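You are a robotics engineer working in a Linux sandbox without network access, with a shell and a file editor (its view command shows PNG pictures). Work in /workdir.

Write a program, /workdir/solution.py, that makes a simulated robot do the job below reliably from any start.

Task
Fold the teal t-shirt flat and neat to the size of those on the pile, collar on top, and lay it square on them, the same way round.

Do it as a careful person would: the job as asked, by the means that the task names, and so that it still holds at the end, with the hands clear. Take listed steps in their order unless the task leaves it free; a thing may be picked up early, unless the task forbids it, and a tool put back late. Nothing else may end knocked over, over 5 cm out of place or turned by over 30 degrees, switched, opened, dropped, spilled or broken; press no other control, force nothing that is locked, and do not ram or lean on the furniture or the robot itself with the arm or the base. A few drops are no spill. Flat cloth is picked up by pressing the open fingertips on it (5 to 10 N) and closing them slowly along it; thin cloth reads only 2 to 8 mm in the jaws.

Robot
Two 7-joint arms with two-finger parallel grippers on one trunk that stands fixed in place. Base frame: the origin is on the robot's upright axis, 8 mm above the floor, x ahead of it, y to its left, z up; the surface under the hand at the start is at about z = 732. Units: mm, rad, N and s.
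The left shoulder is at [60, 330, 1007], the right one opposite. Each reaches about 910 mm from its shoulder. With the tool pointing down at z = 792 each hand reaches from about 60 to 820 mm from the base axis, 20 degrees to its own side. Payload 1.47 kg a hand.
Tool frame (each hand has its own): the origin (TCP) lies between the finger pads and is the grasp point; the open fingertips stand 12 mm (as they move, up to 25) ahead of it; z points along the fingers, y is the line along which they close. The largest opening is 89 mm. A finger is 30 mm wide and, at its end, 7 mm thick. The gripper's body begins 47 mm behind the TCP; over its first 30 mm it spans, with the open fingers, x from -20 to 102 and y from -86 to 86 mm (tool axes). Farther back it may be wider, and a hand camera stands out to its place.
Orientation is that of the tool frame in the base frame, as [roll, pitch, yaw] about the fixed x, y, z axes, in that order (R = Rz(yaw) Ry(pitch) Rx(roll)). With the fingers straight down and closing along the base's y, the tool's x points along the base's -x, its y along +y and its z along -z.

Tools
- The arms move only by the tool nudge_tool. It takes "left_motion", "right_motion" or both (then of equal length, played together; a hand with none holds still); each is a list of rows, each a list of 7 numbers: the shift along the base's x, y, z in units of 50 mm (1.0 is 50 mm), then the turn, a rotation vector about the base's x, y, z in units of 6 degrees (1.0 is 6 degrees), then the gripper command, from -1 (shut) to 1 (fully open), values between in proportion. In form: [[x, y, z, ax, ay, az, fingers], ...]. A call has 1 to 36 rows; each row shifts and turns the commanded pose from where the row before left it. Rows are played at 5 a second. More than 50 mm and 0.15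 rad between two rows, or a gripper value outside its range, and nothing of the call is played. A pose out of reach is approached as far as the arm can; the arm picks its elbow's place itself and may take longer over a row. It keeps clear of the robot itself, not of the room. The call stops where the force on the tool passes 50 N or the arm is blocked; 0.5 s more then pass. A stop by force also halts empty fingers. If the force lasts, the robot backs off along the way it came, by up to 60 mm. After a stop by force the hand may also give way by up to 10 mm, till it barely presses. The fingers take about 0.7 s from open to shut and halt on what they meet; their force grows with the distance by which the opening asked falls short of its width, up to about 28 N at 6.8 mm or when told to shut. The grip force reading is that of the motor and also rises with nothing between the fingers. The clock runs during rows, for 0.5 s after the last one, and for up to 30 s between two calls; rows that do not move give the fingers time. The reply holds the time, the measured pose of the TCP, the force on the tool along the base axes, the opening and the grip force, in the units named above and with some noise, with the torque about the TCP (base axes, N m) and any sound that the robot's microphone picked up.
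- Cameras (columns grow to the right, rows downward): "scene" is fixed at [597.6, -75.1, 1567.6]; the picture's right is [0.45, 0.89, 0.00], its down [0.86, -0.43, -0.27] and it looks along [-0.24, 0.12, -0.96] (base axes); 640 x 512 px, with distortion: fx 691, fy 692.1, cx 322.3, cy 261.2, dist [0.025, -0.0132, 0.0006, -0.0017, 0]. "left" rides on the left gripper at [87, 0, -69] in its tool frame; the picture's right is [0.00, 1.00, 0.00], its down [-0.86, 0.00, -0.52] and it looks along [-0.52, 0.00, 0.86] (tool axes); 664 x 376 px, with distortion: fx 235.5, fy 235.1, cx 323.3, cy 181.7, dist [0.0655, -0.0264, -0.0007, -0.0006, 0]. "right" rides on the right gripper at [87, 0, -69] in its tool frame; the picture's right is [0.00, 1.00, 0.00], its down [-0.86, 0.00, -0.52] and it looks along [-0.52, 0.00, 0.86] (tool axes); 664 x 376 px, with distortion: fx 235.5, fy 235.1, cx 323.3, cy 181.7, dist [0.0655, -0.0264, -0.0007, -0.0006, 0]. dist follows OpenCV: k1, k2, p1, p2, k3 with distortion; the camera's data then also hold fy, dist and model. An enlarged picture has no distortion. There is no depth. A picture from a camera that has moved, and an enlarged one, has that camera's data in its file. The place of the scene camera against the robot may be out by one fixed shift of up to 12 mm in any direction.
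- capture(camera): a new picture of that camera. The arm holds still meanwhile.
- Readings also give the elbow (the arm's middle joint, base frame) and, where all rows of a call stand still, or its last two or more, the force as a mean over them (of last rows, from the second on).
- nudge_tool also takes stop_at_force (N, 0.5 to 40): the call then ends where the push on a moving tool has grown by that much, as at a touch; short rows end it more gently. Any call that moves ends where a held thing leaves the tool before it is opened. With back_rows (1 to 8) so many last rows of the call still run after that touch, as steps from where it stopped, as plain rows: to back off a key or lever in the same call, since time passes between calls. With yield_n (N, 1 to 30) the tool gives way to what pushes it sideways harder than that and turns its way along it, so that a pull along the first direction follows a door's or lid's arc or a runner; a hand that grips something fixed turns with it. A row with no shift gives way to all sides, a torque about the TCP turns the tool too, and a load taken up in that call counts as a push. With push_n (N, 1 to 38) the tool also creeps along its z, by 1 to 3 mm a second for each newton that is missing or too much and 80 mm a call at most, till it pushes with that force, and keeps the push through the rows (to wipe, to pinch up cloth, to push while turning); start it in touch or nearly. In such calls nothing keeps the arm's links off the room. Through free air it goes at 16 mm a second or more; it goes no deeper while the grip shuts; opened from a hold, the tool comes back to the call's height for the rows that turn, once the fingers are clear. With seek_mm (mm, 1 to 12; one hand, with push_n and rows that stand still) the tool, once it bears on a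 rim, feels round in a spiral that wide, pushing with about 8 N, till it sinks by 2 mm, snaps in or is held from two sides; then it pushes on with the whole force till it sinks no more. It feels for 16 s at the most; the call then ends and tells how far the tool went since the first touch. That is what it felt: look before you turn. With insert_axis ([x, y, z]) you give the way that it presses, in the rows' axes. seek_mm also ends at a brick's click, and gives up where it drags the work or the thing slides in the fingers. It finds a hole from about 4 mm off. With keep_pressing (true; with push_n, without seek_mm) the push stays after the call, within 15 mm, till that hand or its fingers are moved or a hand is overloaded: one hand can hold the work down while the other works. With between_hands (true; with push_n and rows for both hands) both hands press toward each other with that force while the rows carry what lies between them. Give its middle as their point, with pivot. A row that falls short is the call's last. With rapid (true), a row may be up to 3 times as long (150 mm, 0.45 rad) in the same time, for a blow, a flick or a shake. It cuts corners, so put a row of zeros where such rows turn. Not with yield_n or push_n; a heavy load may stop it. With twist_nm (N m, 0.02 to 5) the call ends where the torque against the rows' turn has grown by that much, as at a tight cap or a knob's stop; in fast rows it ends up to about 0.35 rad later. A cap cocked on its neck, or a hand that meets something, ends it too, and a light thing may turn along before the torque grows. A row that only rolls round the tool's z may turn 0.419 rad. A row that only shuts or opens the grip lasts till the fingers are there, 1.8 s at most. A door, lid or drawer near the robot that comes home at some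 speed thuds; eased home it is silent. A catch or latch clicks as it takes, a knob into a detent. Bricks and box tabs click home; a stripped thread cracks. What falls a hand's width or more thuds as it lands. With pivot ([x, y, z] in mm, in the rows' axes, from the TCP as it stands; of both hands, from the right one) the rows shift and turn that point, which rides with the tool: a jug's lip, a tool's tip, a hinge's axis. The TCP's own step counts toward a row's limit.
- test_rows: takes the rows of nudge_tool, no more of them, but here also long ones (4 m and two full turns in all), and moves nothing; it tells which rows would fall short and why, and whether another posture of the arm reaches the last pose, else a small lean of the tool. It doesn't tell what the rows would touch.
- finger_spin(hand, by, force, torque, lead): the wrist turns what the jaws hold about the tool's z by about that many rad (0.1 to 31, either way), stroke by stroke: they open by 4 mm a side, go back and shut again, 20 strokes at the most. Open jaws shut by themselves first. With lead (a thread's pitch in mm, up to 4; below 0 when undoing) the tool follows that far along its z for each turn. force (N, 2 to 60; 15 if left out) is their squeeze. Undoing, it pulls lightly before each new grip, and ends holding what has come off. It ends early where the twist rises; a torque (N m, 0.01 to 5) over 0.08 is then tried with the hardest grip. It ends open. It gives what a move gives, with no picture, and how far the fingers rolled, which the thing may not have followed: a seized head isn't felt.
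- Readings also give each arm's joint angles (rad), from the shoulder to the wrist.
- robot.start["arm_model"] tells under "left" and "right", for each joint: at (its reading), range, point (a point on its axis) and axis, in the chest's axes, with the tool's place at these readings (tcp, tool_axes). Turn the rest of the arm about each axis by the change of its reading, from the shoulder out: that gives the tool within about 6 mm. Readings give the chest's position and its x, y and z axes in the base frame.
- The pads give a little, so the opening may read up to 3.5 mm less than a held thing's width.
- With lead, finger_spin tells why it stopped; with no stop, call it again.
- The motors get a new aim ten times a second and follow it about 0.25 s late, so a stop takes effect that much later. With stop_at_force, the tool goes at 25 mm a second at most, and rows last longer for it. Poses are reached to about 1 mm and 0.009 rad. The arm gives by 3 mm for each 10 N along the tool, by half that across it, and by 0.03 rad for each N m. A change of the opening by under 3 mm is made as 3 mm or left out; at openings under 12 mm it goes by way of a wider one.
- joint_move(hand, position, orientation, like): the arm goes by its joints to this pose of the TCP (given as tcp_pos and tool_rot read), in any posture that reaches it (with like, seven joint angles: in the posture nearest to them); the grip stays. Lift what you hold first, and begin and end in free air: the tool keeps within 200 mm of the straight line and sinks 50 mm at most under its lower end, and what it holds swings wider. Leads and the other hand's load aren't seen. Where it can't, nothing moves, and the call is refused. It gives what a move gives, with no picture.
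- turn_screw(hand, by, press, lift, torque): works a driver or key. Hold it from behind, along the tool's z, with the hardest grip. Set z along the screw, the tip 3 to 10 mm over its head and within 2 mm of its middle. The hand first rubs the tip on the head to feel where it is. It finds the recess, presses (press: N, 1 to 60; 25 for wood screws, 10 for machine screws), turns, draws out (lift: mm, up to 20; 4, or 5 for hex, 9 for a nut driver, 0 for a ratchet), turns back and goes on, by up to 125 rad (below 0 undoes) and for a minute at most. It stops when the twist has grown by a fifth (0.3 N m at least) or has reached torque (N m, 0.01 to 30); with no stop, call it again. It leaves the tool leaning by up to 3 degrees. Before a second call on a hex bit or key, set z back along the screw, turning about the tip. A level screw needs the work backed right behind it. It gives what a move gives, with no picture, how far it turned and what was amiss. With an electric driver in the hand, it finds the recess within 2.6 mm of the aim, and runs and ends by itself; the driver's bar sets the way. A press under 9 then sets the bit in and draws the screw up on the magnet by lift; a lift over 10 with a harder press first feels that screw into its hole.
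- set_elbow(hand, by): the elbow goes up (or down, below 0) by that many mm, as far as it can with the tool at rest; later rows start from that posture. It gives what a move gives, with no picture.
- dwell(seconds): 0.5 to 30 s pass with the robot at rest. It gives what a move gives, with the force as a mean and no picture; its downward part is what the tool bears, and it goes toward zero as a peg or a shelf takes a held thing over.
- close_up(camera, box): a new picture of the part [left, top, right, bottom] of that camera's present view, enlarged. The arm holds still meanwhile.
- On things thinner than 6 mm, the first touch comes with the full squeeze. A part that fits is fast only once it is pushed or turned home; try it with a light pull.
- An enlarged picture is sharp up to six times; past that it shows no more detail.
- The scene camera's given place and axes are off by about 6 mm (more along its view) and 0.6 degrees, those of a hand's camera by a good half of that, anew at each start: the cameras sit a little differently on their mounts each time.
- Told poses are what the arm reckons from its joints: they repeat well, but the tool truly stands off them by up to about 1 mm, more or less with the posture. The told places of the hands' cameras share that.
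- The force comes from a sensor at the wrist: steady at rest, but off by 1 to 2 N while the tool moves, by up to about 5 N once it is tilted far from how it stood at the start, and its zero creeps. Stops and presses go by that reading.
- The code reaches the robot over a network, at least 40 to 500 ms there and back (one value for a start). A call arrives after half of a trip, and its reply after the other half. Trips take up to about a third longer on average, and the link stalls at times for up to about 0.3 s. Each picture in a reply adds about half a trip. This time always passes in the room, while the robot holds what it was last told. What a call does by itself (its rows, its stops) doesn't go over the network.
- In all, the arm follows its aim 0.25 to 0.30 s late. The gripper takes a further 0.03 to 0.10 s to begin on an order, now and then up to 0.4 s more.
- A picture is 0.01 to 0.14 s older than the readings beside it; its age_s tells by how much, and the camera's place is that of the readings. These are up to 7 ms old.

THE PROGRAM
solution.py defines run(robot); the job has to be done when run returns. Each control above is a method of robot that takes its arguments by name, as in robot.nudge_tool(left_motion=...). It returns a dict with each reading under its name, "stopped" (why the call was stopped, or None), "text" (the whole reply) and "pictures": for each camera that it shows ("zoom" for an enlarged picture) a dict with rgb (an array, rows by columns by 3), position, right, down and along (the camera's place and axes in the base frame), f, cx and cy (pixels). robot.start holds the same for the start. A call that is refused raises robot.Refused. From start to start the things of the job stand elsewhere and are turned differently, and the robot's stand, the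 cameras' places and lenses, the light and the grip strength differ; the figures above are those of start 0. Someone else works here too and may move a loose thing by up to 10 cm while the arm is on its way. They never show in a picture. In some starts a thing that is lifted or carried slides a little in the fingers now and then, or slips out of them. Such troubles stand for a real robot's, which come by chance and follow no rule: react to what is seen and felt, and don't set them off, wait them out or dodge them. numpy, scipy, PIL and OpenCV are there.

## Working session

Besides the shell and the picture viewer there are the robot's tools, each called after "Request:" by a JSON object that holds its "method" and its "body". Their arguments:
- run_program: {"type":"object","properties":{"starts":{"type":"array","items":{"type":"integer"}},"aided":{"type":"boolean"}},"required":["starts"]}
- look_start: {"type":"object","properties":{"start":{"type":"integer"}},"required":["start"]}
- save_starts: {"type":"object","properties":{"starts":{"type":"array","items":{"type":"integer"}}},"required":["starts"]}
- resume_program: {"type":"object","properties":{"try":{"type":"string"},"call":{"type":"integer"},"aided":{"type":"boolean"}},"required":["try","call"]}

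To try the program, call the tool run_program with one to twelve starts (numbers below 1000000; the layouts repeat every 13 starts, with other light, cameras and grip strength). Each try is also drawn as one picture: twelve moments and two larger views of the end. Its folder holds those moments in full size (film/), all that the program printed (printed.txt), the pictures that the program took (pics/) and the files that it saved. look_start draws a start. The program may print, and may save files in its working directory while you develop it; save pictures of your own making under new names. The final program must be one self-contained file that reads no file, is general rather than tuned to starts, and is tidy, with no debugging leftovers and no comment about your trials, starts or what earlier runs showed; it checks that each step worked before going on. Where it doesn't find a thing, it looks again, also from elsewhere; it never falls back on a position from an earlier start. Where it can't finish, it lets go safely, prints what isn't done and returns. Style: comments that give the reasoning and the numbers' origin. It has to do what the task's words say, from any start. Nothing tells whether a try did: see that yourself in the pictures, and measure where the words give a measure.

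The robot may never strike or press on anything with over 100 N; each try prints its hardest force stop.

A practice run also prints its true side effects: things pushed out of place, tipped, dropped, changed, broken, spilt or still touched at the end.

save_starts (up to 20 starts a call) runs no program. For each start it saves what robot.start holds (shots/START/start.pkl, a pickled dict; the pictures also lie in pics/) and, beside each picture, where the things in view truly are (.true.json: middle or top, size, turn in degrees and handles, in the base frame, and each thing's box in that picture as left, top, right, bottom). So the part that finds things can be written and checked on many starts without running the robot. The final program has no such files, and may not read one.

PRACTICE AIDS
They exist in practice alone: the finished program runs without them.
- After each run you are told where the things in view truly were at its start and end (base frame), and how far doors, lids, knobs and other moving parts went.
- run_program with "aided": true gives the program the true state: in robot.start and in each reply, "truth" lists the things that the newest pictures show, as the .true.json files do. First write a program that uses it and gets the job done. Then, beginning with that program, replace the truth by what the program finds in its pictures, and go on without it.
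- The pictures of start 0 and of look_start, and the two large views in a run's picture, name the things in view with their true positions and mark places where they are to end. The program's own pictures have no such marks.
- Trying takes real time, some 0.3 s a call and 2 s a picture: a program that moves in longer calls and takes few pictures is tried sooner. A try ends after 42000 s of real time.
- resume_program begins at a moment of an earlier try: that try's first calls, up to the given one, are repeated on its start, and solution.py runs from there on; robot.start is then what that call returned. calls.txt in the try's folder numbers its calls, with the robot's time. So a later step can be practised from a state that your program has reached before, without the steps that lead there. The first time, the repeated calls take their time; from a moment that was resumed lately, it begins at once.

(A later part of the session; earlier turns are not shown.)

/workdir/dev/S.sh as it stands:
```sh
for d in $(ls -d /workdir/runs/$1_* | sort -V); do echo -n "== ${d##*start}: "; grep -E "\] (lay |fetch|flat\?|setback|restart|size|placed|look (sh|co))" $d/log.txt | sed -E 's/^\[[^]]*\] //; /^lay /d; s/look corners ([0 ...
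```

Request:
{"method": "run_program", "body": {"starts": [23,49,88,101,127,140,166,192,10,36,62,153], "aided": true}}

```text
start 23: the program ran to its end; ended at 308 s after 145 calls; force stops 0; side effects: none; picture: runs/046_start23/film.png
truly, at the start (base frame, mm): teal t-shirt middle [677.0, -442.0, 756.0], its own corners (two of the hem, then the upper outer ends) [[681.0, -461.0, 732.0], [712.0, -402.0, 732.0], [732.0, -364.0, 736.0], [649.0, -537.0, 732.0]], the middle of its top edge [775.0, -382.0, 732.0], 24% lying open; folded orange t-shirt middle [450.0, -646.0, 762.0], turned -142.0 degrees; folded white t-shirt middle [459.0, -652.0, 741.0], turned -144.0 degrees
truly, at the end (base frame, mm): teal t-shirt middle [658.0, -457.0, 743.0], its own corners (two of the hem, then the upper outer ends) [[762.0, -507.0, 739.0], [693.0, -549.0, 740.0], [690.0, -408.0, 740.0], [659.0, -485.0, 749.0]], the middle of its top edge [731.0, -541.0, 736.0], 26% lying open; folded orange t-shirt middle [450.0, -646.0, 762.0], turned -142.0 degrees; folded white t-shirt middle [459.0, -652.0, 741.0], turned -144.0 degrees
The shirt is not neatly on the pile: the folded shirt is not as neat as the others

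start 49: the program ran to its end; ended at 306 s after 132 calls; force stops 0; side effects: none; picture: runs/046_start49/film.png
truly, at the start (base frame, mm): teal t-shirt middle [677.0, -442.0, 767.0], its own corners (two of the hem, then the upper outer ends) [[681.0, -461.0, 742.0], [712.0, -402.0, 743.0], [732.0, -364.0, 747.0], [649.0, -537.0, 742.0]], the middle of its top edge [775.0, -382.0, 743.0], 24% lying open; folded orange t-shirt middle [450.0, -646.0, 772.0], turned -142.0 degrees; folded white t-shirt middle [459.0, -652.0, 751.0], turned -144.0 degrees
truly, at the end (base frame, mm): teal t-shirt middle [651.0, -456.0, 755.0], its own corners (two of the hem, then the upper outer ends) [[755.0, -511.0, 752.0], [689.0, -535.0, 752.0], [664.0, -457.0, 746.0], [638.0, -471.0, 759.0]], the middle of its top edge [712.0, -549.0, 750.0], 26% lying open; folded orange t-shirt middle [450.0, -646.0, 772.0], turned -142.0 degrees; folded white t-shirt middle [459.0, -652.0, 751.0], turned -144.0 degrees
The shirt is not neatly on the pile: the folded shirt is not as neat as the others

start 88: the program ran to its end; ended at 241 s after 102 calls; force stops 0; side effects: none; picture: runs/046_start88/film.png
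truly, at the start (base frame, mm): teal t-shirt middle [677.0, -442.0, 774.0], its own corners (two of the hem, then the upper outer ends) [[681.0, -461.0, 750.0], [712.0, -402.0, 750.0], [732.0, -364.0, 754.0], [649.0, -537.0, 750.0]], the middle of its top edge [775.0, -382.0, 750.0], 24% lying open; folded orange t-shirt middle [450.0, -646.0, 780.0], turned -142.0 degrees; folded white t-shirt middle [459.0, -652.0, 759.0], turned -144.0 degrees
truly, at the end (base frame, mm): teal t-shirt middle [665.0, -328.0, 757.0], its own corners (two of the hem, then the upper outer ends) [[526.0, -490.0, 755.0], [486.0, -439.0, 775.0], [747.0, -307.0, 761.0], [712.0, -236.0, 761.0]], the middle of its top edge [815.0, -196.0, 750.0], 52% lying open; folded orange t-shirt middle [450.0, -646.0, 780.0], turned -142.0 degrees; folded white t-shirt middle [459.0, -652.0, 759.0], turned -144.0 degrees
The shirt is not neatly on the pile: the hands cannot fold the shirt in half where it lies

start 101: the program ran to its end; ended at 269 s after 125 calls; force stops 0; side effects: none; picture: runs/046_start101/film.png
truly, at the start (base frame, mm): teal t-shirt middle [677.0, -442.0, 770.0], its own corners (two of the hem, then the upper outer ends) [[681.0, -461.0, 745.0], [712.0, -402.0, 746.0], [732.0, -364.0, 750.0], [649.0, -537.0, 745.0]], the middle of its top edge [775.0, -382.0, 746.0], 24% lying open; folded orange t-shirt middle [450.0, -646.0, 775.0], turned -142.0 degrees; folded white t-shirt middle [459.0, -652.0, 754.0], turned -144.0 degrees
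truly, at the end (base frame, mm): teal t-shirt middle [681.0, -298.0, 753.0], its own corners (two of the hem, then the upper outer ends) [[572.0, -507.0, 751.0], [512.0, -427.0, 767.0], [729.0, -288.0, 781.0], [734.0, -211.0, 771.0]], the middle of its top edge [826.0, -159.0, 746.0], 49% lying open
The shirt is not neatly on the pile: a side is not folded as it should be

start 127: the program ran to its end; ended at 150 s after 74 calls; force stops 0; side effects: none; picture: runs/046_start127/film.png
truly, at the start (base frame, mm): teal t-shirt middle [677.0, -442.0, 756.0], its own corners (two of the hem, then the upper outer ends) [[681.0, -461.0, 732.0], [712.0, -402.0, 732.0], [732.0, -364.0, 736.0], [649.0, -537.0, 731.0]], the middle of its top edge [775.0, -382.0, 732.0], 24% lying open; folded orange t-shirt middle [450.0, -646.0, 762.0], turned -142.0 degrees; folded white t-shirt middle [459.0, -652.0, 740.0], turned -144.0 degrees
truly, at the end (base frame, mm): teal t-shirt middle [656.0, -264.0, 735.0], its own corners (two of the hem, then the upper outer ends) [[555.0, -449.0, 743.0], [409.0, -311.0, 740.0], [655.0, -91.0, 654.0], [742.0, -249.0, 747.0]], the middle of its top edge [828.0, -172.0, 732.0], 63% lying open
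The shirt is not neatly on the pile: the shirt no longer lies flat

start 140: the program ran to its end; ended at 287 s after 120 calls; force stops 0; side effects: none; picture: runs/046_start140/film.png
truly, at the start (base frame, mm): teal t-shirt middle [677.0, -442.0, 769.0], its own corners (two of the hem, then the upper outer ends) [[681.0, -461.0, 745.0], [712.0, -402.0, 745.0], [732.0, -364.0, 749.0], [649.0, -537.0, 745.0]], the middle of its top edge [775.0, -382.0, 745.0], 24% lying open; folded orange t-shirt middle [450.0, -646.0, 775.0], turned -142.0 degrees; folded white t-shirt middle [459.0, -652.0, 754.0], turned -144.0 degrees
truly, at the end (base frame, mm): teal t-shirt middle [438.0, -648.0, 798.0], its own corners (two of the hem, then the upper outer ends) [[577.0, -656.0, 791.0], [466.0, -727.0, 795.0], [462.0, -606.0, 791.0], [431.0, -674.0, 797.0]], the middle of its top edge [516.0, -734.0, 787.0], 29% lying open; folded orange t-shirt middle [450.0, -646.0, 775.0], turned -142.0 degrees
The shirt is not neatly on the pile: the folded shirt is not as neat as the others

start 166: the program ran to its end; ended at 201 s after 97 calls; force stops 0; side effects: none; picture: runs/046_start166/film.png
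truly, at the start (base frame, mm): teal t-shirt middle [677.0, -442.0, 768.0], its own corners (two of the hem, then the upper outer ends) [[681.0, -461.0, 743.0], [713.0, -402.0, 743.0], [732.0, -364.0, 747.0], [649.0, -537.0, 743.0]], the middle of its top edge [775.0, -382.0, 743.0], 24% lying open; folded orange t-shirt middle [450.0, -646.0, 773.0], turned -142.0 degrees; folded white t-shirt middle [459.0, -652.0, 752.0], turned -144.0 degrees
truly, at the end (base frame, mm): teal t-shirt middle [694.0, -302.0, 751.0], its own corners (two of the hem, then the upper outer ends) [[581.0, -495.0, 750.0], [505.0, -415.0, 761.0], [756.0, -278.0, 778.0], [792.0, -316.0, 765.0]], the middle of its top edge [829.0, -160.0, 744.0], 53% lying open
The shirt is not neatly on the pile: the hands cannot fold the side in as it lies

start 192: the program ran to its end; ended at 192 s after 95 calls; force stops 0; side effects: none; picture: runs/046_start192/film.png
truly, at the start (base frame, mm): teal t-shirt middle [677.0, -442.0, 771.0], its own corners (two of the hem, then the upper outer ends) [[681.0, -461.0, 747.0], [712.0, -402.0, 747.0], [732.0, -364.0, 751.0], [649.0, -537.0, 747.0]], the middle of its top edge [775.0, -382.0, 747.0], 24% lying open; folded orange t-shirt middle [450.0, -646.0, 777.0], turned -142.0 degrees; folded white t-shirt middle [459.0, -652.0, 756.0], turned -144.0 degrees
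truly, at the end (base frame, mm): teal t-shirt middle [653.0, -316.0, 754.0], its own corners (two of the hem, then the upper outer ends) [[538.0, -527.0, 766.0], [481.0, -446.0, 764.0], [709.0, -290.0, 774.0], [687.0, -231.0, 760.0]], the middle of its top edge [805.0, -186.0, 747.0], 52% lying open; folded orange t-shirt middle [450.0, -646.0, 777.0], turned -142.0 degrees
The shirt is not neatly on the pile: a side is not folded as it should be

start 10: the program ran to its end; ended at 136 s after 63 calls; force stops 0; side effects: none; picture: runs/046_start10/film.png
truly, at the start (base frame, mm): teal t-shirt middle [645.0, -219.0, 758.0], its own corners (two of the hem, then the upper outer ends) [[661.0, -230.0, 734.0], [642.0, -166.0, 734.0], [629.0, -126.0, 738.0], [692.0, -306.0, 734.0]], the middle of its top edge [672.0, -108.0, 734.0], 24% lying open; folded orange t-shirt middle [629.0, -524.0, 764.0], turned -97.0 degrees; folded white t-shirt middle [639.0, -523.0, 743.0], turned -100.0 degrees
truly, at the end (base frame, mm): teal t-shirt middle [651.0, -10.0, 741.0], its own corners (two of the hem, then the upper outer ends) [[433.0, -2.0, 751.0], [455.0, 124.0, 740.0], [736.0, -81.0, 754.0], [739.0, -3.0, 754.0]], the middle of its top edge [841.0, -37.0, 734.0], 53% lying open
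The shirt is not neatly on the pile: the hands cannot fold the side in as it lies

start 36: the program ran to its end; ended at 241 s after 105 calls; force stops 0; side effects: none; picture: runs/046_start36/film.png
truly, at the start (base frame, mm): teal t-shirt middle [645.0, -219.0, 757.0], its own corners (two of the hem, then the upper outer ends) [[661.0, -230.0, 732.0], [642.0, -166.0, 732.0], [629.0, -126.0, 736.0], [692.0, -306.0, 732.0]], the middle of its top edge [672.0, -108.0, 733.0], 24% lying open; folded orange t-shirt middle [629.0, -524.0, 762.0], turned -97.0 degrees; folded white t-shirt middle [639.0, -523.0, 741.0], turned -100.0 degrees
truly, at the end (base frame, mm): teal t-shirt middle [620.0, -530.0, 784.0], its own corners (two of the hem, then the upper outer ends) [[707.0, -485.0, 781.0], [697.0, -574.0, 788.0], [658.0, -573.0, 797.0], [634.0, -559.0, 787.0]], the middle of its top edge [733.0, -539.0, 774.0], 29% lying open; folded orange t-shirt middle [629.0, -526.0, 762.0], turned -96.0 degrees
The shirt is not neatly on the pile: the folded shirt is not as neat as the others

start 62: the program ran to its end; ended at 225 s after 102 calls; force stops 0; side effects: none; picture: runs/046_start62/film.png
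truly, at the start (base frame, mm): teal t-shirt middle [645.0, -219.0, 760.0], its own corners (two of the hem, then the upper outer ends) [[661.0, -230.0, 736.0], [642.0, -166.0, 736.0], [629.0, -126.0, 740.0], [692.0, -306.0, 735.0]], the middle of its top edge [672.0, -108.0, 736.0], 24% lying open; folded orange t-shirt middle [629.0, -524.0, 766.0], turned -97.0 degrees; folded white t-shirt middle [639.0, -523.0, 744.0], turned -100.0 degrees
truly, at the end (base frame, mm): teal t-shirt middle [616.0, -535.0, 787.0], its own corners (two of the hem, then the upper outer ends) [[707.0, -505.0, 784.0], [700.0, -589.0, 785.0], [605.0, -579.0, 784.0], [630.0, -574.0, 794.0]], the middle of its top edge [732.0, -536.0, 778.0], 29% lying open; folded orange t-shirt middle [629.0, -525.0, 766.0], turned -97.0 degrees; folded white t-shirt middle [639.0, -523.0, 744.0], turned -100.0 degrees

start 153: the program ran to its end; ended at 216 s after 103 calls; force stops 0; side effects: none; picture: runs/046_start153/film.png
truly, at the start (base frame, mm): teal t-shirt middle [645.0, -219.0, 760.0], its own corners (two of the hem, then the upper outer ends) [[661.0, -230.0, 735.0], [642.0, -166.0, 736.0], [629.0, -126.0, 740.0], [692.0, -306.0, 735.0]], the middle of its top edge [672.0, -108.0, 736.0], 24% lying open; folded orange t-shirt middle [629.0, -524.0, 765.0], turned -97.0 degrees; folded white t-shirt middle [639.0, -523.0, 744.0], turned -100.0 degrees
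truly, at the end (base frame, mm): teal t-shirt middle [641.0, -246.0, 748.0], its own corners (two of the hem, then the upper outer ends) [[715.0, -232.0, 744.0], [691.0, -306.0, 740.0], [608.0, -282.0, 740.0], [653.0, -279.0, 751.0]], the middle of its top edge [756.0, -281.0, 736.0], 30% lying open; folded orange t-shirt middle [629.0, -524.0, 765.0], turned -97.0 degrees; folded white t-shirt middle [639.0, -523.0, 744.0], turned -100.0 degrees
The shirt is not neatly on the pile: the folded shirt is not as neat as the others
```

```bash
cd /workdir; ls; ls dev src runs | tail -80; bash dev/S.sh 046 700
```

```text
__pycache__
dev
old
pics
runs
shots
solution.py
src
start0
view
032_start75
032_start88
033_start200
033_start201
033_start202
033_start203
033_start204
033_start205
033_start206
033_start207
033_start208
033_start209
033_start210
033_start211
034_start206
035_start206
036_start206
037_start206
038_start206
039_start212
039_start213
039_start214
039_start215
039_start216
039_start217
039_start218
039_start219
039_start220
039_start221
039_start222
039_start223
041_start112
041_start113
041_start119
041_start125
041_start126
041_start127
041_start140
041_start153
041_start166
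041_start192
041_start23
041_start36
043_start132
043_start145
043_start15
043_start171
043_start2
043_start210
043_start223
043_start67
043_start80
044_start153
045_start153
046_start10
046_start101
046_start127
046_start140
046_start153
046_start166
046_start192
046_start23
046_start36
046_start49
046_start62
046_start88

src:
00_head.py
05_dbg.py
10_see.py
20_arms.py
30_shirt.py
40_bench.py
50_job.py
59_xlib.py
60_x.py
70_resume.py
80_x.py
81_dry.py
== 10: C98 C136 S (2.84,24) !a side is not folded a restart the hands cannot fold the sid 
== 23: F C40 C88 !jaws caught too little C89 C65 C124 S (3.82,273) S (3.67,251) !a side is not folded a [187,208] 1676 restart the folded shirt is not as ne 
== 36: C90 C135 S (2.55,42) [196,226] 528 placed [-103,-115] [112,116] 0.87 [209,228] 12 !shirt does not lie squ [209,228] 12 placed [-112,-109] [92,118] 0.92 [204,227] 0.0 !shirt does not lie squ [204,227] 0.0 placed [-106,-112] [109,116] 0.9 [214,227] 152 !folded shirt is not as [214,227] 152 restart the folded shirt is not as ne 
== 49: F C43 C77 C111 S C133 S (1.74,244) !a side is not folded a [183,219] 2400 restart the folded shirt is not as ne 
== 62: C96 C133 S (2.76,27) [194,222] 112 placed [-95,-113] [108,112] 0.88 [200,221] 0.0 placed [-95,-115] [106,117] 0.88 [198,224] 0.0 
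== 88: F C83 C103 C134 S (1.69,266) !a side is not folded a restart the hands cannot fold the shi 
== 101: F C82 C126 C122 S (3.95,272) S (4.85,269) C129 S (2.71,265) !a side is not folded a restart a side is not folded as it sh 
== 127: F C93 C136 S (2.46,270) !a side is not folded a !shirt no longer lies f restart the shirt no longer lies flat 
== 140: F C98 C141 S (2.39,250) !a side is not folded a !jaws caught too little !shirt is not folded in [198,221] 784 placed [-113,-109] [110,118] 0.83 [214,223] 856 !folded shirt is not as [214,223] 856 restart the folded shirt is not as ne 
== 153: C88 C127 S (2.8,27) !jaws caught too little !shirt no longer lies f [200,227] 1596 restart the folded shirt is not as ne 
== 166: F C47 C81 C110 S (2.9,269) !a side is not folded a restart the hands cannot fold the sid 
== 192: F C87 C97 C133 S (2.2,248) !a side is not folded a restart a side is not folded as it sh 
```

```bash
cd /workdir; cat dev/final.sh dev/b3.sh dev/lint.py; cat src/00_head.py src/05_dbg.py; cat src/50_job.py
```

```text
cd /workdir; python3 - <<'P'
import re
s=''.join(open('src/'+f).read() for f in ('00_head.py','10_see.py','20_arms.py','30_shirt.py','40_bench.py','50_job.py'))
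s='\n'.join(l for l in s.split('\n') if not l.rstrip().endswith('#D'))
open('solution.py','w').write(s)
print(len(s.split('\n')),'lines; longest',max(map(len,s.split('\n'))),[w for w in ('_DBG','log(','note(','show(','V[','record(') if re.search(r'(?<![\w.])'+re.escape(w),s)])
P
cd /workdir; dev/build.sh 00_head.py 05_dbg.py 10_see.py 20_arms.py 30_shirt.py 40_bench.py 50_job.py
import ast,re,sys,builtins,symtable
s=open('/workdir/solution.py').read(); t=ast.parse(s)
words=re.findall(r'\w+',re.sub(r'#.*','',s))
from collections import Counter; c=Counter(words)
for n in ast.walk(t):
    if isinstance(n,(ast.FunctionDef,ast.ClassDef)) and c[n.name]<2 and n.name not in('run',): print('unused def',n.name)
    if isinstance(n,ast.Name) and isinstance(n.ctx,ast.Store) and c[n.id]<2: print('unused',n.id,n.lineno)
    if isinstance(n,ast.Attribute) and isinstance(n.ctx,ast.Store) and len(re.findall(r'\.'+n.attr+r'\b',s))<2: print('unused attr',n.attr)
    if isinstance(n,ast.FunctionDef):
        st={m.id for m in ast.walk(n) if isinstance(m,ast.Name) and isinstance(m.ctx,ast.Store)}|{a.arg for a in n.args.args}
        ld={m.id for m in ast.walk(n) if isinstance(m,ast.Name) and isinstance(m.ctx,ast.Load)}
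        if st-ld-{'_'}: print('unused in',n.name,st-ld-{'_'})
top=symtable.symtable(s,'s','exec'); G={x.get_name() for x in top.get_symbols() if x.is_assigned() or x.is_imported()}
def walk(tb):
    for x in tb.get_symbols():
        if x.is_global() and x.get_name() not in G and not hasattr(builtins,x.get_name()): print('undefined',x.get_name(),tb.get_name())
    for ch in tb.get_children(): walk(ch)
walk(top)
defs={n.name for n in ast.walk(t) if isinstance(n,ast.FunctionDef)}|{n.attr for n in ast.walk(t) if isinstance(n,ast.Attribute) and isinstance(n.ctx,ast.Store)}|{'leeway'}
for m in set(re.findall(r'\b(?:self|arms|sight|job|top|grip)\.(\w+)',re.sub(r'#.*|""".*?"""','',s))):
    if m not in defs: print('unknown attr',m)
for i,l in enumerate(s.split('\n')):
    if len(l)>120: print(i+1,len(l),l.strip()[:130])
"""Folds the teal t-shirt and lays it on the pile of folded ones.

1. Survey: the cameras find the shirt, the table's edges and the pile, and a hand feels how high these are.
2. Spread: both hands lift the shirt by two corners and trail it out, till its neck shows. Hung by its
   shoulders, it is then laid flat and face down.
3. Fold: the two sides go in, then the collar end goes over onto the hem.
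4. Stack: the folded shirt is turned like the pile, carried onto it and patted down.

Each step is checked in new pictures. One that failed is repeated, or else the shirt is spread out anew.

Lengths are in mm and angles in rad. A place is (x, y) in the base frame; a height counts from the table top.
"""
import contextlib
import itertools
import re
from functools import partial

import cv2
import numpy as np
from scipy import ndimage, optimize
from scipy.spatial import cKDTree
from scipy.spatial.transform import Rotation

HANDS = ("left", "right")
OTHER = {"left": "right", "right": "left"}
UP = np.array([0.0, 0.0, 1.0])
NEVER = 999.0  # a lean, cost or distance beyond all real ones


class Setback(Exception):
    """A step did not work; the shirt can be taken up again from where it lies."""


class OutOfReach(Setback):
    """A step cannot be done in the way asked; nothing has moved."""


class GiveUp(Exception):
    """The job cannot be finished."""


# ------------------------------------------------------------------ geometry

def norm(v):
    return np.linalg.norm(v, axis=-1)


def lack(value, wanted):
    return np.maximum(wanted - value, 0)


def unit(v):
    return np.asarray(v, float) / max(norm(v), 1e-9)


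def direction(angle):
    return np.stack([np.cos(angle), np.sin(angle)], -1)


def bearing(v):
    v = np.asarray(v)
    return np.arctan2(v[..., 1], v[..., 0])


def wrap(angle):
    return (angle + np.pi) % (2 * np.pi) - np.pi


def leftward(v):
    """v turned by a quarter turn, anticlockwise as seen from above."""
    v = np.asarray(v)
    return np.stack([-v[..., 1], v[..., 0]], -1)


def turn(axis, angle):
    return Rotation.from_rotvec(np.asarray(axis, float) * angle).as_matrix()


def turn_between(start, end):
    return Rotation.from_matrix(end @ start.T).as_rotvec()


def swing(towards, angle):
    """The turn that swings downward-pointing fingertips towards a level direction."""
    return turn([towards[1], -towards[0], 0.0], angle)


def tool(heading, lean=0.0):
    """Fingers down, camera side towards heading, tips swung that way by lean."""
    return swing(direction(heading), lean) @ turn(UP, heading) @ np.diag([1.0, -1.0, -1.0])


import time as _time, pickle as _pickle
_T0 = _time.time()
_DBG = dict(n=0, calls=0, sim=0.0, truth=None)
def log(*a):
    with open('log.txt', 'a') as f:
        with np.printoptions(precision=2, suppress=True, linewidth=200):
            print(f"[{_time.time()-_T0:5.0f} {_DBG['sim']:5.1f} c{_DBG['calls']}]", *[np.round(np.clip(x, -9999, 9999)).astype(int).tolist() if isinstance(x, np.ndarray) and x.size and np.abs(x).max() > 20 else (round(float(x), 2) if isinstance(x, (float, np.floating)) else x) for x in a], file=f)
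def note(reply):
    _DBG['calls'] += 1
    _DBG['sim'] = reply.get('time', _DBG['sim'])
    for t in reply.get('truth') or []:
        if 'teal' in t['name']: _DBG['truth'] = t
        if 'orange' in t['name']: _DBG['pile'] = t
def dump(name, obj):
    _pickle.dump(obj, open(name + '.pkl', 'wb'))
def show(name, top, rgb, lines=(), points=()):
    im = np.ascontiguousarray(rgb[..., ::-1]).copy()
    for l in lines:
        cv2.polylines(im, [np.round(top.pixel(np.asarray(l)[..., :2])).astype(np.int32)], True, (0, 255, 255), 1)
    for p in points:
        cv2.circle(im, tuple(int(v) for v in np.round(top.pixel(np.asarray(p)[:2]))), 4, (255, 0, 255), 1)
    t = _DBG['truth']
    if t:
        for p, c in zip(t['own_corners'] + [t['neck']], [(0, 0, 255), (0, 0, 255), (255, 0, 0), (255, 0, 0), (255, 255, 255)]):
            cv2.circle(im, tuple(int(v) for v in np.round(top.pixel(np.array(p[:2])))), 2, c, -1)
        log('truth', name, {k: v for k, v in t.items() if k not in ('name', 'box')})
    _DBG['n'] += 1
    cv2.imwrite(f"v{_DBG['n']:02d}_{name}.jpg", im.transpose(1, 0, 2)[::-1, ::-1], [cv2.IMWRITE_JPEG_QUALITY, 92])


VARIANTS = {}
def record(job, sight, picture, hand, height):
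    name = _DBG.get('name', 'heap')
    log('look', name, sight.area, sight.print_area, sight.whole)
    show(name, sight.top, sight.rgb, [], []); dump(f"s{_DBG['n']:02d}", dict(mask=np.packbits(sight.mask), origin=sight.top.origin, truth=_DBG['truth'], z=job.z, name=name, print_area=sight.print_area, call=_DBG['calls'] + 1,
        table=job.table_edge, pile=(job.pile.origin, job.pile.angle), pile_height=job.pile_height, hands=HANDS, where=job.where, shirt=_DBG.get('shirt')))
    px = project(picture, np.c_[sight.edge, np.full(len(sight.edge), job.z + height)]); px = px[px[:, 0] > -5000]
    lo, hi = np.maximum(px.min(0) - 16, 0), np.minimum(px.max(0) + 16, (663, 375))
    cv2.imwrite(f"z{_DBG['n']:02d}_{name}.jpg", zoom(job, hand, [int(v) for v in (*lo, *hi)])['rgb'][..., ::-1])
def side_view(job, hand):
    target = job.at(job.pile.origin, 50)
    job.arms.go([({hand: job.arms.viewpoint(hand, job.at(job.pile.place((200, 110)), 290), target)}, BRISK)])
    p = job.arms.picture(hand); c = project(p, target[None])[0]; r = 150 * p['f'] / norm(target - p['position'])
    cv2.imwrite(f"z{_DBG['n']:02d}_xside.jpg", zoom(job, hand, [int(v) for v in (max(c[0]-1.3*r, 0), max(c[1]-r, 0), min(c[0]+1.3*r, 663), min(c[1]+r, 375))])['rgb'][..., ::-1])
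    job.arms.go([(job.viewpoints(job.pile.origin, hand), BRISK)])


def zoom(job, hand, box):
    note({}); return balanced(job.robot.close_up(camera=hand, box=box)['pictures']['zoom'])


# -------------------------------------------------------------------- the job

V = dict(one=False, redo=False, mess=None, tries=3) #D
CREASE = WIDTH / 2 - 6  # where a side is folded; the loop of the fold adds 6 mm
RAKE = 0.25             # lifts the inner finger by the folded shirt's thickness, 13 mm over a 50 mm opening
SIDE_SPOTS = np.array([(HEM[0], 35), (225, 310)])  # about where the hands take a side: at the hem and at the cuff


class Lay:
    """Where cloth is trailed out: its held edge ends at origin, and it runs off from there along `along`."""

    def __init__(self, origin, line, side):
        # line points from the right hand to the left; the cloth lies to its left (side 1) or right (-1).
        self.origin, self.line = origin, line
        self.along = direction(line + side * np.pi / 2)

    def place(self, left, back):
        return self.origin + np.multiply.outer(back, self.along) + np.multiply.outer(left, direction(self.line))


def arch(start, shift, top, end, change=(0, 0, 0)):
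    """The steps that carry cloth over a crease and down to the height `end`, while the tool turns by `change`."""
    shape = (0.03, 0.3), (0.15, 0.7), (0.35, 1), (0.65, 1), (0.85, 0.7), (0.97, 0.3), (1, 0)  # half an ellipse
    return [(start + share * shift, rise * top + (1 - rise) * end * (share > 0.5), turn(change, min(1, 1.5 * share)))
            for share, rise in shape]


class Job(Bench):
    leeway = 1.0  # a factor on the limits for neatness; it grows each time the job is begun anew

    # Spreading the shirt out

    def folding_effort(self, spot):
        """How hard it is to fold a flat shirt whose own point (u, v) lies at spot(u, v)."""
        # The shoulders weigh most: they need both hands at once, while a side can be folded in two goes.
        cost = 0.5 * self.effort(spot(65, 400), spot(-65, 400)) + 0.2 * self.effort(spot(65, 30), spot(-65, 30))
        for side in (1, -1):
            hem, cuff = (spot(side * u, v) for u, v in SIDE_SPOTS)
            cost += 0.3 * np.minimum(self.effort(hem, cuff), 400 + self.effort(hem) + self.effort(cuff))
            cost += lack(self.off_pile(cuff), 100) ** 2 / 50 + lack(self.on_table(cuff), 30)  # room for a finger
        return cost

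    def places_to_lay(self, shape, span, sides, later):
        """Where cloth of this shape can be laid, best first. later(lay) is the cost of the next steps there."""
        arms = self.arms
        depth = shape[:, 1].max()
        cover = traced(shape, 45)
        cover = np.vstack([cover, (cover + cover.mean(0)) / 2])
        places = self.plan.xy[::3, ::3].reshape(-1, 2)
        places = places[(self.room(places) > -15) & (self.effort(places) < 200)]
        found = []
        for line, side in itertools.product(np.radians(np.arange(20, 161, 10)), sides):
            lay = Lay(places, line, side)
            # Trailed cloth lands within about 50 mm of its aim, so it is kept that far from the pile and the edge.
            under = Lay(places[:, None], line, side).place(*cover.T)
            margin = self.on_table(under).min(1)
            cost = later(lay) + 3 * lack(self.off_pile(under).min(1), 55)
            cost += 0.6 * lack(margin, 45) + lack(margin, 5) ** 2 / 10
            # The hands should stand upright, in the middle of their reach, and side by side.
            ends, starts = ([lay.place(u, back) for u in (span / 2, -span / 2)] for back in (0, 0.95 * depth + 25))
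            for hand, end, start in zip(HANDS, ends, starts):
                cost += 0.5 * arms.lean_needed(hand, end, self.z) + 0.1 * arms.lean_needed(hand, start, self.z + depth)
                cost += np.abs(arms.distance(hand, end) - 520) / 100
            cost += 200 * lack(self.abreast(*starts), 0.35) + 60 * (1 - self.abreast(*ends))
            found.append((cost.min(), Lay(places[np.argmin(cost)], line, side)))
        found.sort(key=lambda option: option[0])
        log('lays', [(int(c), int(np.degrees(l.line)), int(np.sign(l.along[0]))) for c, l in found[:5]]) #D
        return [lay for cost, lay in found[:6] if cost < 600]

    def spread(self, spots, depth, lays, give, run, heap=False):
        """Lifts the shirt by two spots (the left hand's first), pulls them apart by up to `give`, and trails it out.

        It hangs `depth` deep and is trailed over `run`. Returns the direction in which it then lies."""
        arms = self.arms
        if not all(spots):
            raise OutOfReach("the hands cannot get to the cloth there")
        left, right = (grips[0].place for grips in spots)
        span, middle, top = norm(left - right), (left + right) / 2, depth + 30
        first = np.pi / 2 + wrap(bearing(left - right) - np.pi / 2)

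        def step(grip, centre, line, span, height):
            place = centre + (span if grip.hand == "left" else -span) / 2 * direction(line)
            return place, height, self.twisted(grip, place, line - first)

        def over(grip, back, span, height):
            return step(grip, lay.place(0, back), lay.line, span, height)

        def trail(grip, span):
            # The hands sink about as fast as they go on. Their last step goes back a little, or what
            # hangs ahead of the fingers would be tucked under.
            stages = (run, depth), (run - 0.37 * depth, 0.52 * depth), (run - 0.95 * depth + 65, 50), (-12, 35), (0, 7)
            return [over(grip, back, span, height) for back, height in stages]

        def route(_, grip):
            shift, twist = lay.place(0, run) - middle, lay.line - first
            lift = [step(grip, middle + shift * share, first + twist * share, span - 8, top * share ** 0.6)
                    for share in (0.33, 0.66, 1)]
            return [(grip.place, 25, STRAIGHT)] + lift + trail(grip, span)[1::2]

        for lay in lays:
            with contextlib.suppress(OutOfReach):
                grips, steps = self.choose(spots, route, tests=4)
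                break
        else:
            raise OutOfReach("there is no place in reach to lay the shirt")
        log('lay', lay.origin, np.degrees(lay.line), lay.along, span) #D

        def poses(both):
            return {hand: self.held(grip, *mine) for (hand, grip), mine in zip(grips.items(), both)}

        self.pinch(grips, steps, heap)
        self.go([(steps[0], 30)] + [(lifted, 60) for lifted in steps[1:4]])
        self.check_hold(HANDS)
        # 2.5 N pulls the edge straight. The hands run on a little, and a pinch lets go at about 6 N.
        widest = min(span + give, 520)  # from a corner of the hem to the other side's cuff
        arms.go([(poses(over(grip, run, widest, top) for grip in grips.values()), 4)], stop_at_force=2.5)
        self.check_hold(HANDS)
        taut = norm(np.subtract(*(arms.aim[hand].point + arms.aim[hand].rot @ grips[hand].spot for hand in HANDS)))
        log('span', taut - 10) #D
        path = [(poses(both), CARRY) for both in zip(*(trail(grip, taut - 10) for grip in grips.values()))]
        self.where = lay.place(0, depth / 2)
        self.go(path + self.release(path[-1][0], [-lay.along] * 2, 22))
< truncated lines 297-494 >
... bearing(-out) - bearing(grip.closing)
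            now = side * shirt.own(grip.place)[0]
            flat = SIDE_SPOTS[1, 0] - 25 if doubled and marks[number] == cuff else now
            radius = (now + flat) / 2 - crease - FINGER_HALF * abs(np.sin(skew))
            tipped = swing(out, 0.5) @ tool(bearing(grip.shut.rot[:, 0]) + skew)
            # At half the height of a circle the cloth stays slack, and does not drag the shirt along.
            return arch(grip.place, -2 * radius * out, 15 + radius / 2, end, turn_between(grip.shut.rot, tipped))

        for marks in [(cuff, hem)] * (attempt < 3) + [(cuff,), (CUFF_LOW[1] + 25,), (hem,)]:
            with contextlib.suppress(OutOfReach):
                return self.fold([spot(v) for v in marks], route, -out, 15, attempt)
        raise OutOfReach("the hands cannot fold the side in as it lies")

    def fold_in_half(self, sight, shirt, attempt):
        """Carries the shoulders over onto the hem, which brings the collar's front on top."""
        def middle(v):
            reaches = [side * sight.reach(shirt, (side, 0), v - 30, v + 30) for side in (1, -1)]
            return shirt.place((np.mean(reaches), v))

        def shoulder(side):
            u = side * (sight.reach(strip, (side, 0), 360, 390) - FINGER_HALF - 4)
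            return sight.edge_along(strip.place((u, 350)), strip.along)

        def route(_, grip):
            radius = strip.own(grip.place)[1] - crease
            drawn = grip.place + draw * strip.along
            return ([(place, 20, STRAIGHT) for place in (grip.place, drawn) if draw]
                    + arch(drawn, -2 * radius * strip.along, 130, 16))

        strip = Frame(sight.edge_along(middle(60), -shirt.along), bearing(middle(350) - middle(60)))
        # The shoulders' corners are to meet the hem; the loop of the fold and the pinch take up 26 mm.
        crease = (sight.reach(strip, (0, 1), -70, 70) - (NECK[1] - CORNER[1]) - 26) / 2
        # Where the hands could not both get to the hem, they first draw the whole shirt on.
        best = min(range(0, 161, 40), key=lambda by: (
            by / 5 + self.effort(*strip.place([(72, by - 50), (-72, by - 50)])) ** 2 / 200))
        log('half', crease, best, [strip.own(shoulder(s)).round() for s in (1, -1)]) #D
        self.where = strip.place((0, 80 + best))
        spots = [self.edge_grips(shoulder(side), -strip.along, 26 + 3 * attempt, 1.15) for side in (1, -1)]
        for draw in (best, best / 2, best + 40, 0):
            with contextlib.suppress(OutOfReach):
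                return self.fold(spots, route, -strip.along, 28, attempt)
        raise OutOfReach("the hands cannot fold the shirt in half where it lies")

    @staticmethod
    def as_halved(angle, sight):
        """Checks that the shirt is folded over, print up; returns the sight of it and its frame.

        Its collar may still hang over the table's edge."""
        if abs(sight.area / FOLDED_AREA - 1) > 0.25 or sight.print_area < PRINT_AREA / 3:
            raise Setback("the shirt is not folded in half")
        return sight, fit_folded(sight.edge, [angle])[0]

    def as_packet(self, angle, sight, finished=False):
        """Checks that the shirt is smooth and shaped like those on the pile; returns the sight of it and its frame."""
        self.as_halved(angle, sight)
        packet, miss = fit_folded(sight.edge, [angle])
        size = np.ptp(packet.own(sight.edge), axis=0)
        # An edge this far inside the outline means that a lower layer sticks out too far.
        collar = norm(sight.top.xy - packet.place((0, LENGTH / 2))) < COLLAR
        creased = sight.top.area(sight.creases(JUT_LIMIT) & ~collar)
        log('size', size, miss, sight.print_area, creased) #D
        # A mean miss of two pixels passes, and so does one crease of 6 cm, whose shadow is 5 mm wide.
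        # Hanging from the hands and being patted smooths the shirt, so less is asked of it before that.
        most_miss, most_creased = np.multiply((4.4, 300) if finished else (5.6, 1200), self.leeway)
        if miss > most_miss or creased > most_creased or np.abs(size - (WIDTH, LENGTH)).max() > SIZE_LIMIT:
            raise Setback("the folded shirt is not as neat as the others")
        return sight, packet

    # Putting it on the pile

    def beside_pile(self, sight):
        """The place for the folded shirt next to the pile, with room for a hand between the two."""
        return self.pile.place((np.sign(self.pile.own(sight.centre)[0]) * (WIDTH + 90), -10))

    def turn_round(self, sight, packet):
        """Turns the folded shirt like the pile, at a place from where it can be put on it."""
        # Its corners sweep 145 mm. Two hands work best straight ahead of the trunk; one needs it next to the pile.
        if all(self.arms.distance(hand, self.pile.origin) < REACH + WIDTH / 2 for hand in HANDS):
            goal = self.free_place(sight.centre, 160, lambda places: norm(places - (540, -30)) ** 2 / 100)
        else:
            goal = self.free_place(self.beside_pile(sight), 160, lambda places: 0)
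        self.slide(sight, goal, wrap(self.pile.angle - packet.angle))

    def carry(self, sight, packet, attempt):
        """Peels the folded shirt up by both sides, lets it hang and rolls it down onto the pile, fold first."""
        fold, collar = -sight.reach(packet, (0, -1), -60, 60), sight.reach(packet, (0, 1), -70, 70)
        # The lower half is what the upper one and the fold's 15 mm leave over. The hands take it 35 mm from its hem.
        drop = NECK[1] - (collar - fold) - 15 - 35
        edges = [sight.edge_along(packet.place((0, fold + drop)), side * packet.across) for side in (1, -1)]
        packet = Frame(packet.place((packet.own(np.mean(edges, 0))[0], fold)), packet.angle)
        goal = Frame(self.pile.place((-2, (fold - collar) / 2 + 2)), self.pile.angle)
        twist, half, top = wrap(goal.angle - packet.angle), norm(edges[0] - edges[1]) / 2, self.pile_height
        log('packet', collar - fold, 2 * half, np.degrees(twist)) #D

        def route(_, grip):
            u = packet.own(grip.place)[0]
            u += np.sign(u) * 6  # keeps the cloth between the hands taut
            # Quarter circles about the fold: up from the table, and, a little slack, down onto the pile.
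            up = [(packet.place((u, drop * np.cos(a) + 25 * np.sin(a))), grip.z - self.z + 10 + drop * np.sin(a),
                   STRAIGHT) for a in (0.15, 0.6, 1.1)]
            first, last = packet.place((0, 20)), goal.place((0, -25))
            across = [(Frame(first + (last - first) * share, packet.angle + twist * share).place((u, 0)),
                       drop + top + 35, turn(UP, twist * share)) for share in (0, 0.33, 0.66, 1)]
            down = [(goal.place((u, drop * np.cos(a) - 25 * np.sin(a))), top + 8 + (drop - 50) * np.sin(a),
                     turn(UP, twist)) for a in (np.pi / 2, 1.1, 0.7, 0.35, 0.12, 0)]
            return up + across + down

        # To catch the lower half too, the hands bite as far in as they can without touching each other.
        for apart in range(92 if attempt else 104, 120, 6):
            spots = [self.edge_grips(edge, -side * packet.across, half - apart / 2, 0.4, rake=RAKE)
                     for side, edge in zip((1, -1), edges)]
            with contextlib.suppress(OutOfReach):
                grips, steps = self.choose(spots, route, steady=1.3)
                break
        else:
            raise OutOfReach("the two hands cannot carry the shirt to the pile")
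        # All the layers keep the jaws over 6 mm apart. With under 5, the lower half is loose and may fall open.
        self.pinch(grips, steps, layers=3, deeper=0.5 * attempt, least=5.6 if attempt < 2 else 4)
        self.go([(step, 35) for step in steps[:7]])
        self.check_hold(grips)
        if attempt < 2 and self.pile_moved(self.arms.picture(self.arms.nearer(goal.origin)), 12):
            back = [(step, 30) for step in steps[5::-1]]
            self.go(back + self.release(steps[0], [packet.across, -packet.across], 30, 44))
            self.measure_pile()
            raise Setback("the pile has been moved")
        self.go([(step, 30) for step in steps[7:]])
        self.where = self.pile.origin
        self.go(self.release(steps[-1], [goal.across, -goal.across], 30, 44))

    def draw_onto_pile(self, sight, packet, attempt):
        """With one hand: takes the side next to the pile by its middle, and draws the shirt up over the pile's edge."""
        side = -np.sign(self.pile.own(sight.centre)[0])
        beside = self.beside_pile(sight)
        if not self.ground(sight.centre) and norm(sight.centre - beside) > 30:
            self.slide(sight, beside, wrap(self.pile.angle - packet.angle))
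            sight, packet = self.as_packet(self.pile.angle, self.look())
        own = packet.own(sight.edge)
        packet = Frame(packet.place((own.min(0) + own.max(0)) / 2), packet.angle)
        edge = sight.edge_along(packet.place((0, -14)), side * packet.across)  # level with its centre of weight
        twist, way = turn(UP, wrap(self.pile.angle - packet.angle)), -side * self.pile.own(packet.origin)[0]
        # (way still to go, height over the pile): held this high, the cloth slides over the edge without pushing it.
        stages = (223, 40), (158, 45), (108, 55), (53, 58), (18, 38), (0, 18), (0, 12)

        def route(_, grip):
            # The pinch shoves the shirt back by about 22 mm, and its heavy fold swings out by 7.
            u, v = packet.own(grip.place) + (22 * side, 7)
            return [(grip.place, grip.z - self.z + 20, STRAIGHT)] + [
                (self.pile.place((u - side * back, v)), self.pile_height + height, twist)
                for back, height in stages if back < max(way, 1)]

        grips, steps = self.choose([self.edge_grips(edge, -side * packet.across, 40, 0.3, rake=RAKE)], route)
        self.pinch(grips, steps, layers=3, deeper=0.5 * attempt, least=4)
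        self.go([(step, 25) for step in steps])
        self.where = self.pile.origin
        self.go(self.release(steps[-1], [side * self.pile.across], 0, 44))  # a lone stroke would shift the upper half

    def stack(self, sight, packet, attempt):
        try:
            if V['one']: raise OutOfReach #D
            self.carry(sight, packet, attempt)
        except OutOfReach:
            self.draw_onto_pile(sight, packet, attempt)
        _DBG['name'] = 'placed' #D

    def as_stacked(self, sight, finished=False):
        """Checks that the shirt lies on the pile, square and still folded."""
        if not self.ground(sight.centre):
            raise Setback("the shirt is not on the pile")
        own = self.pile.own(sight.edge)
        log('placed', own.min(0), own.max(0), sight.area / np.ptp(own, axis=0).prod()) #D
        if _DBG['name'] == 'patted': side_view(self, self.arms.nearer(self.pile.origin)) #D
        if V['redo'] and _DBG['name'] == 'patted': V.update(redo=False); raise Setback('test') #D
        self.as_packet(self.pile.angle, sight, finished)
        beyond = np.array([own.max(0), -own.min(0)]) - (WIDTH / 2, LENGTH / 2)
        if beyond.max() > (JUT_LIMIT + 1) * self.leeway or beyond.min() < 3 - SIZE_LIMIT:
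            raise Setback("the shirt does not lie square on the pile")

    def pat(self):
        """Pats the shirt down on the pile; friction between the layers then keeps the loops of its folds flat."""
        hand, z, path = self.arms.nearer(self.pile.origin), self.z + self.pile_height, []
        rot = tool(bearing(self.arms.outward(hand, self.pile.origin)))
        for v, u in itertools.product((45, -22, -87), (0, -63, 63)):  # from the collar to 3 cm within the edges
            pose = self.arms.eased(hand, Pose(np.append(self.pile.place((u, v)), z), rot, 20))
            # About 5 N squeezes the folded shirt to 10 mm. The pauses keep the fingers from cutting corners.
            high, low = ({hand: pose.resting(z + height)} for height in (50, 9))
            path += [(high, CARRY), (high, CARRY), (low, 21), (low, 21), (high, 21)]
        self.go(path)

    # The whole job

    def insist(self, step, seen, before, after):
        """Does a step and returns what after() makes of the sight.

        If it failed, it is tried again as long as before() finds the shirt as it was."""
        for attempt in range(4):
            try:
                step(*seen, attempt)
            except OutOfReach:
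                raise
            except Setback:
                log('setback', __import__('sys').exc_info()[1]); _DBG['name'] = 'again' #D
                self.recover()
            sight = self.look()
            try:
                return after(sight)
            except Setback as setback:
                log('setback', setback) #D
                trouble = setback
            try:
                seen = before(sight)
            except Setback:
                break
        raise trouble

    def fold_and_stack(self):
        sight, shirt = self.flatten()
        _DBG['shirt'] = (shirt.origin.tolist(), float(shirt.angle)) #D
        # A side that is hard to reach goes first, so that the other can make up for it.
        first = max((1, -1), key=lambda side: self.effort(*shirt.place(SIDE_SPOTS * (side, 1))) > 200)
        for *folded, side in ((first,), (first, -first)):
            touched = partial(self.as_strip, shirt, folded + [side])
            _DBG['name'] = f'side{side}' #D
            sight, shirt = self.insist(partial(self.fold_side, side), (sight, shirt),
                                       partial(touched, folded), partial(touched, folded + [side]))
        _DBG['name'] = 'half' #D
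        halved = self.insist(self.fold_in_half, (sight, shirt), partial(self.as_strip, shirt, (1, -1), (1, -1)),
                             partial(self.as_halved, shirt.angle + np.pi))
        self.turn_round(*halved)
        self.measure_pile()
        as_packet = partial(self.as_packet, self.pile.angle)
        turned = as_packet(self.look())
        _DBG['name'] = 'placed' #D
        self.insist(self.stack, turned, as_packet, self.as_stacked)
        self.pat()
        _DBG['name'] = 'patted' #D
        self.as_stacked(self.look(), finished=True)


def run(robot):
    V.update(VARIANTS.get(round(10 * robot.start['pictures']['scene']['position'][0]), {})); log('variant', V) #D
    job = Job(robot)
    try:
        job.survey()
        for _ in range(5):
            if _ == V['tries']: break #D
            try:
                return job.fold_and_stack()
            except Setback as setback:
                log('restart', setback); _DBG['name'] = 'restart' #D
                trouble = setback
                job.leeway += 0.1
                job.recover()
    except (Setback, GiveUp, robot.Refused) as reason:
        import traceback; log(traceback.format_exc()) #D
        trouble = reason
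        job.let_go()
    print("The shirt is not neatly on the pile:", trouble)
```

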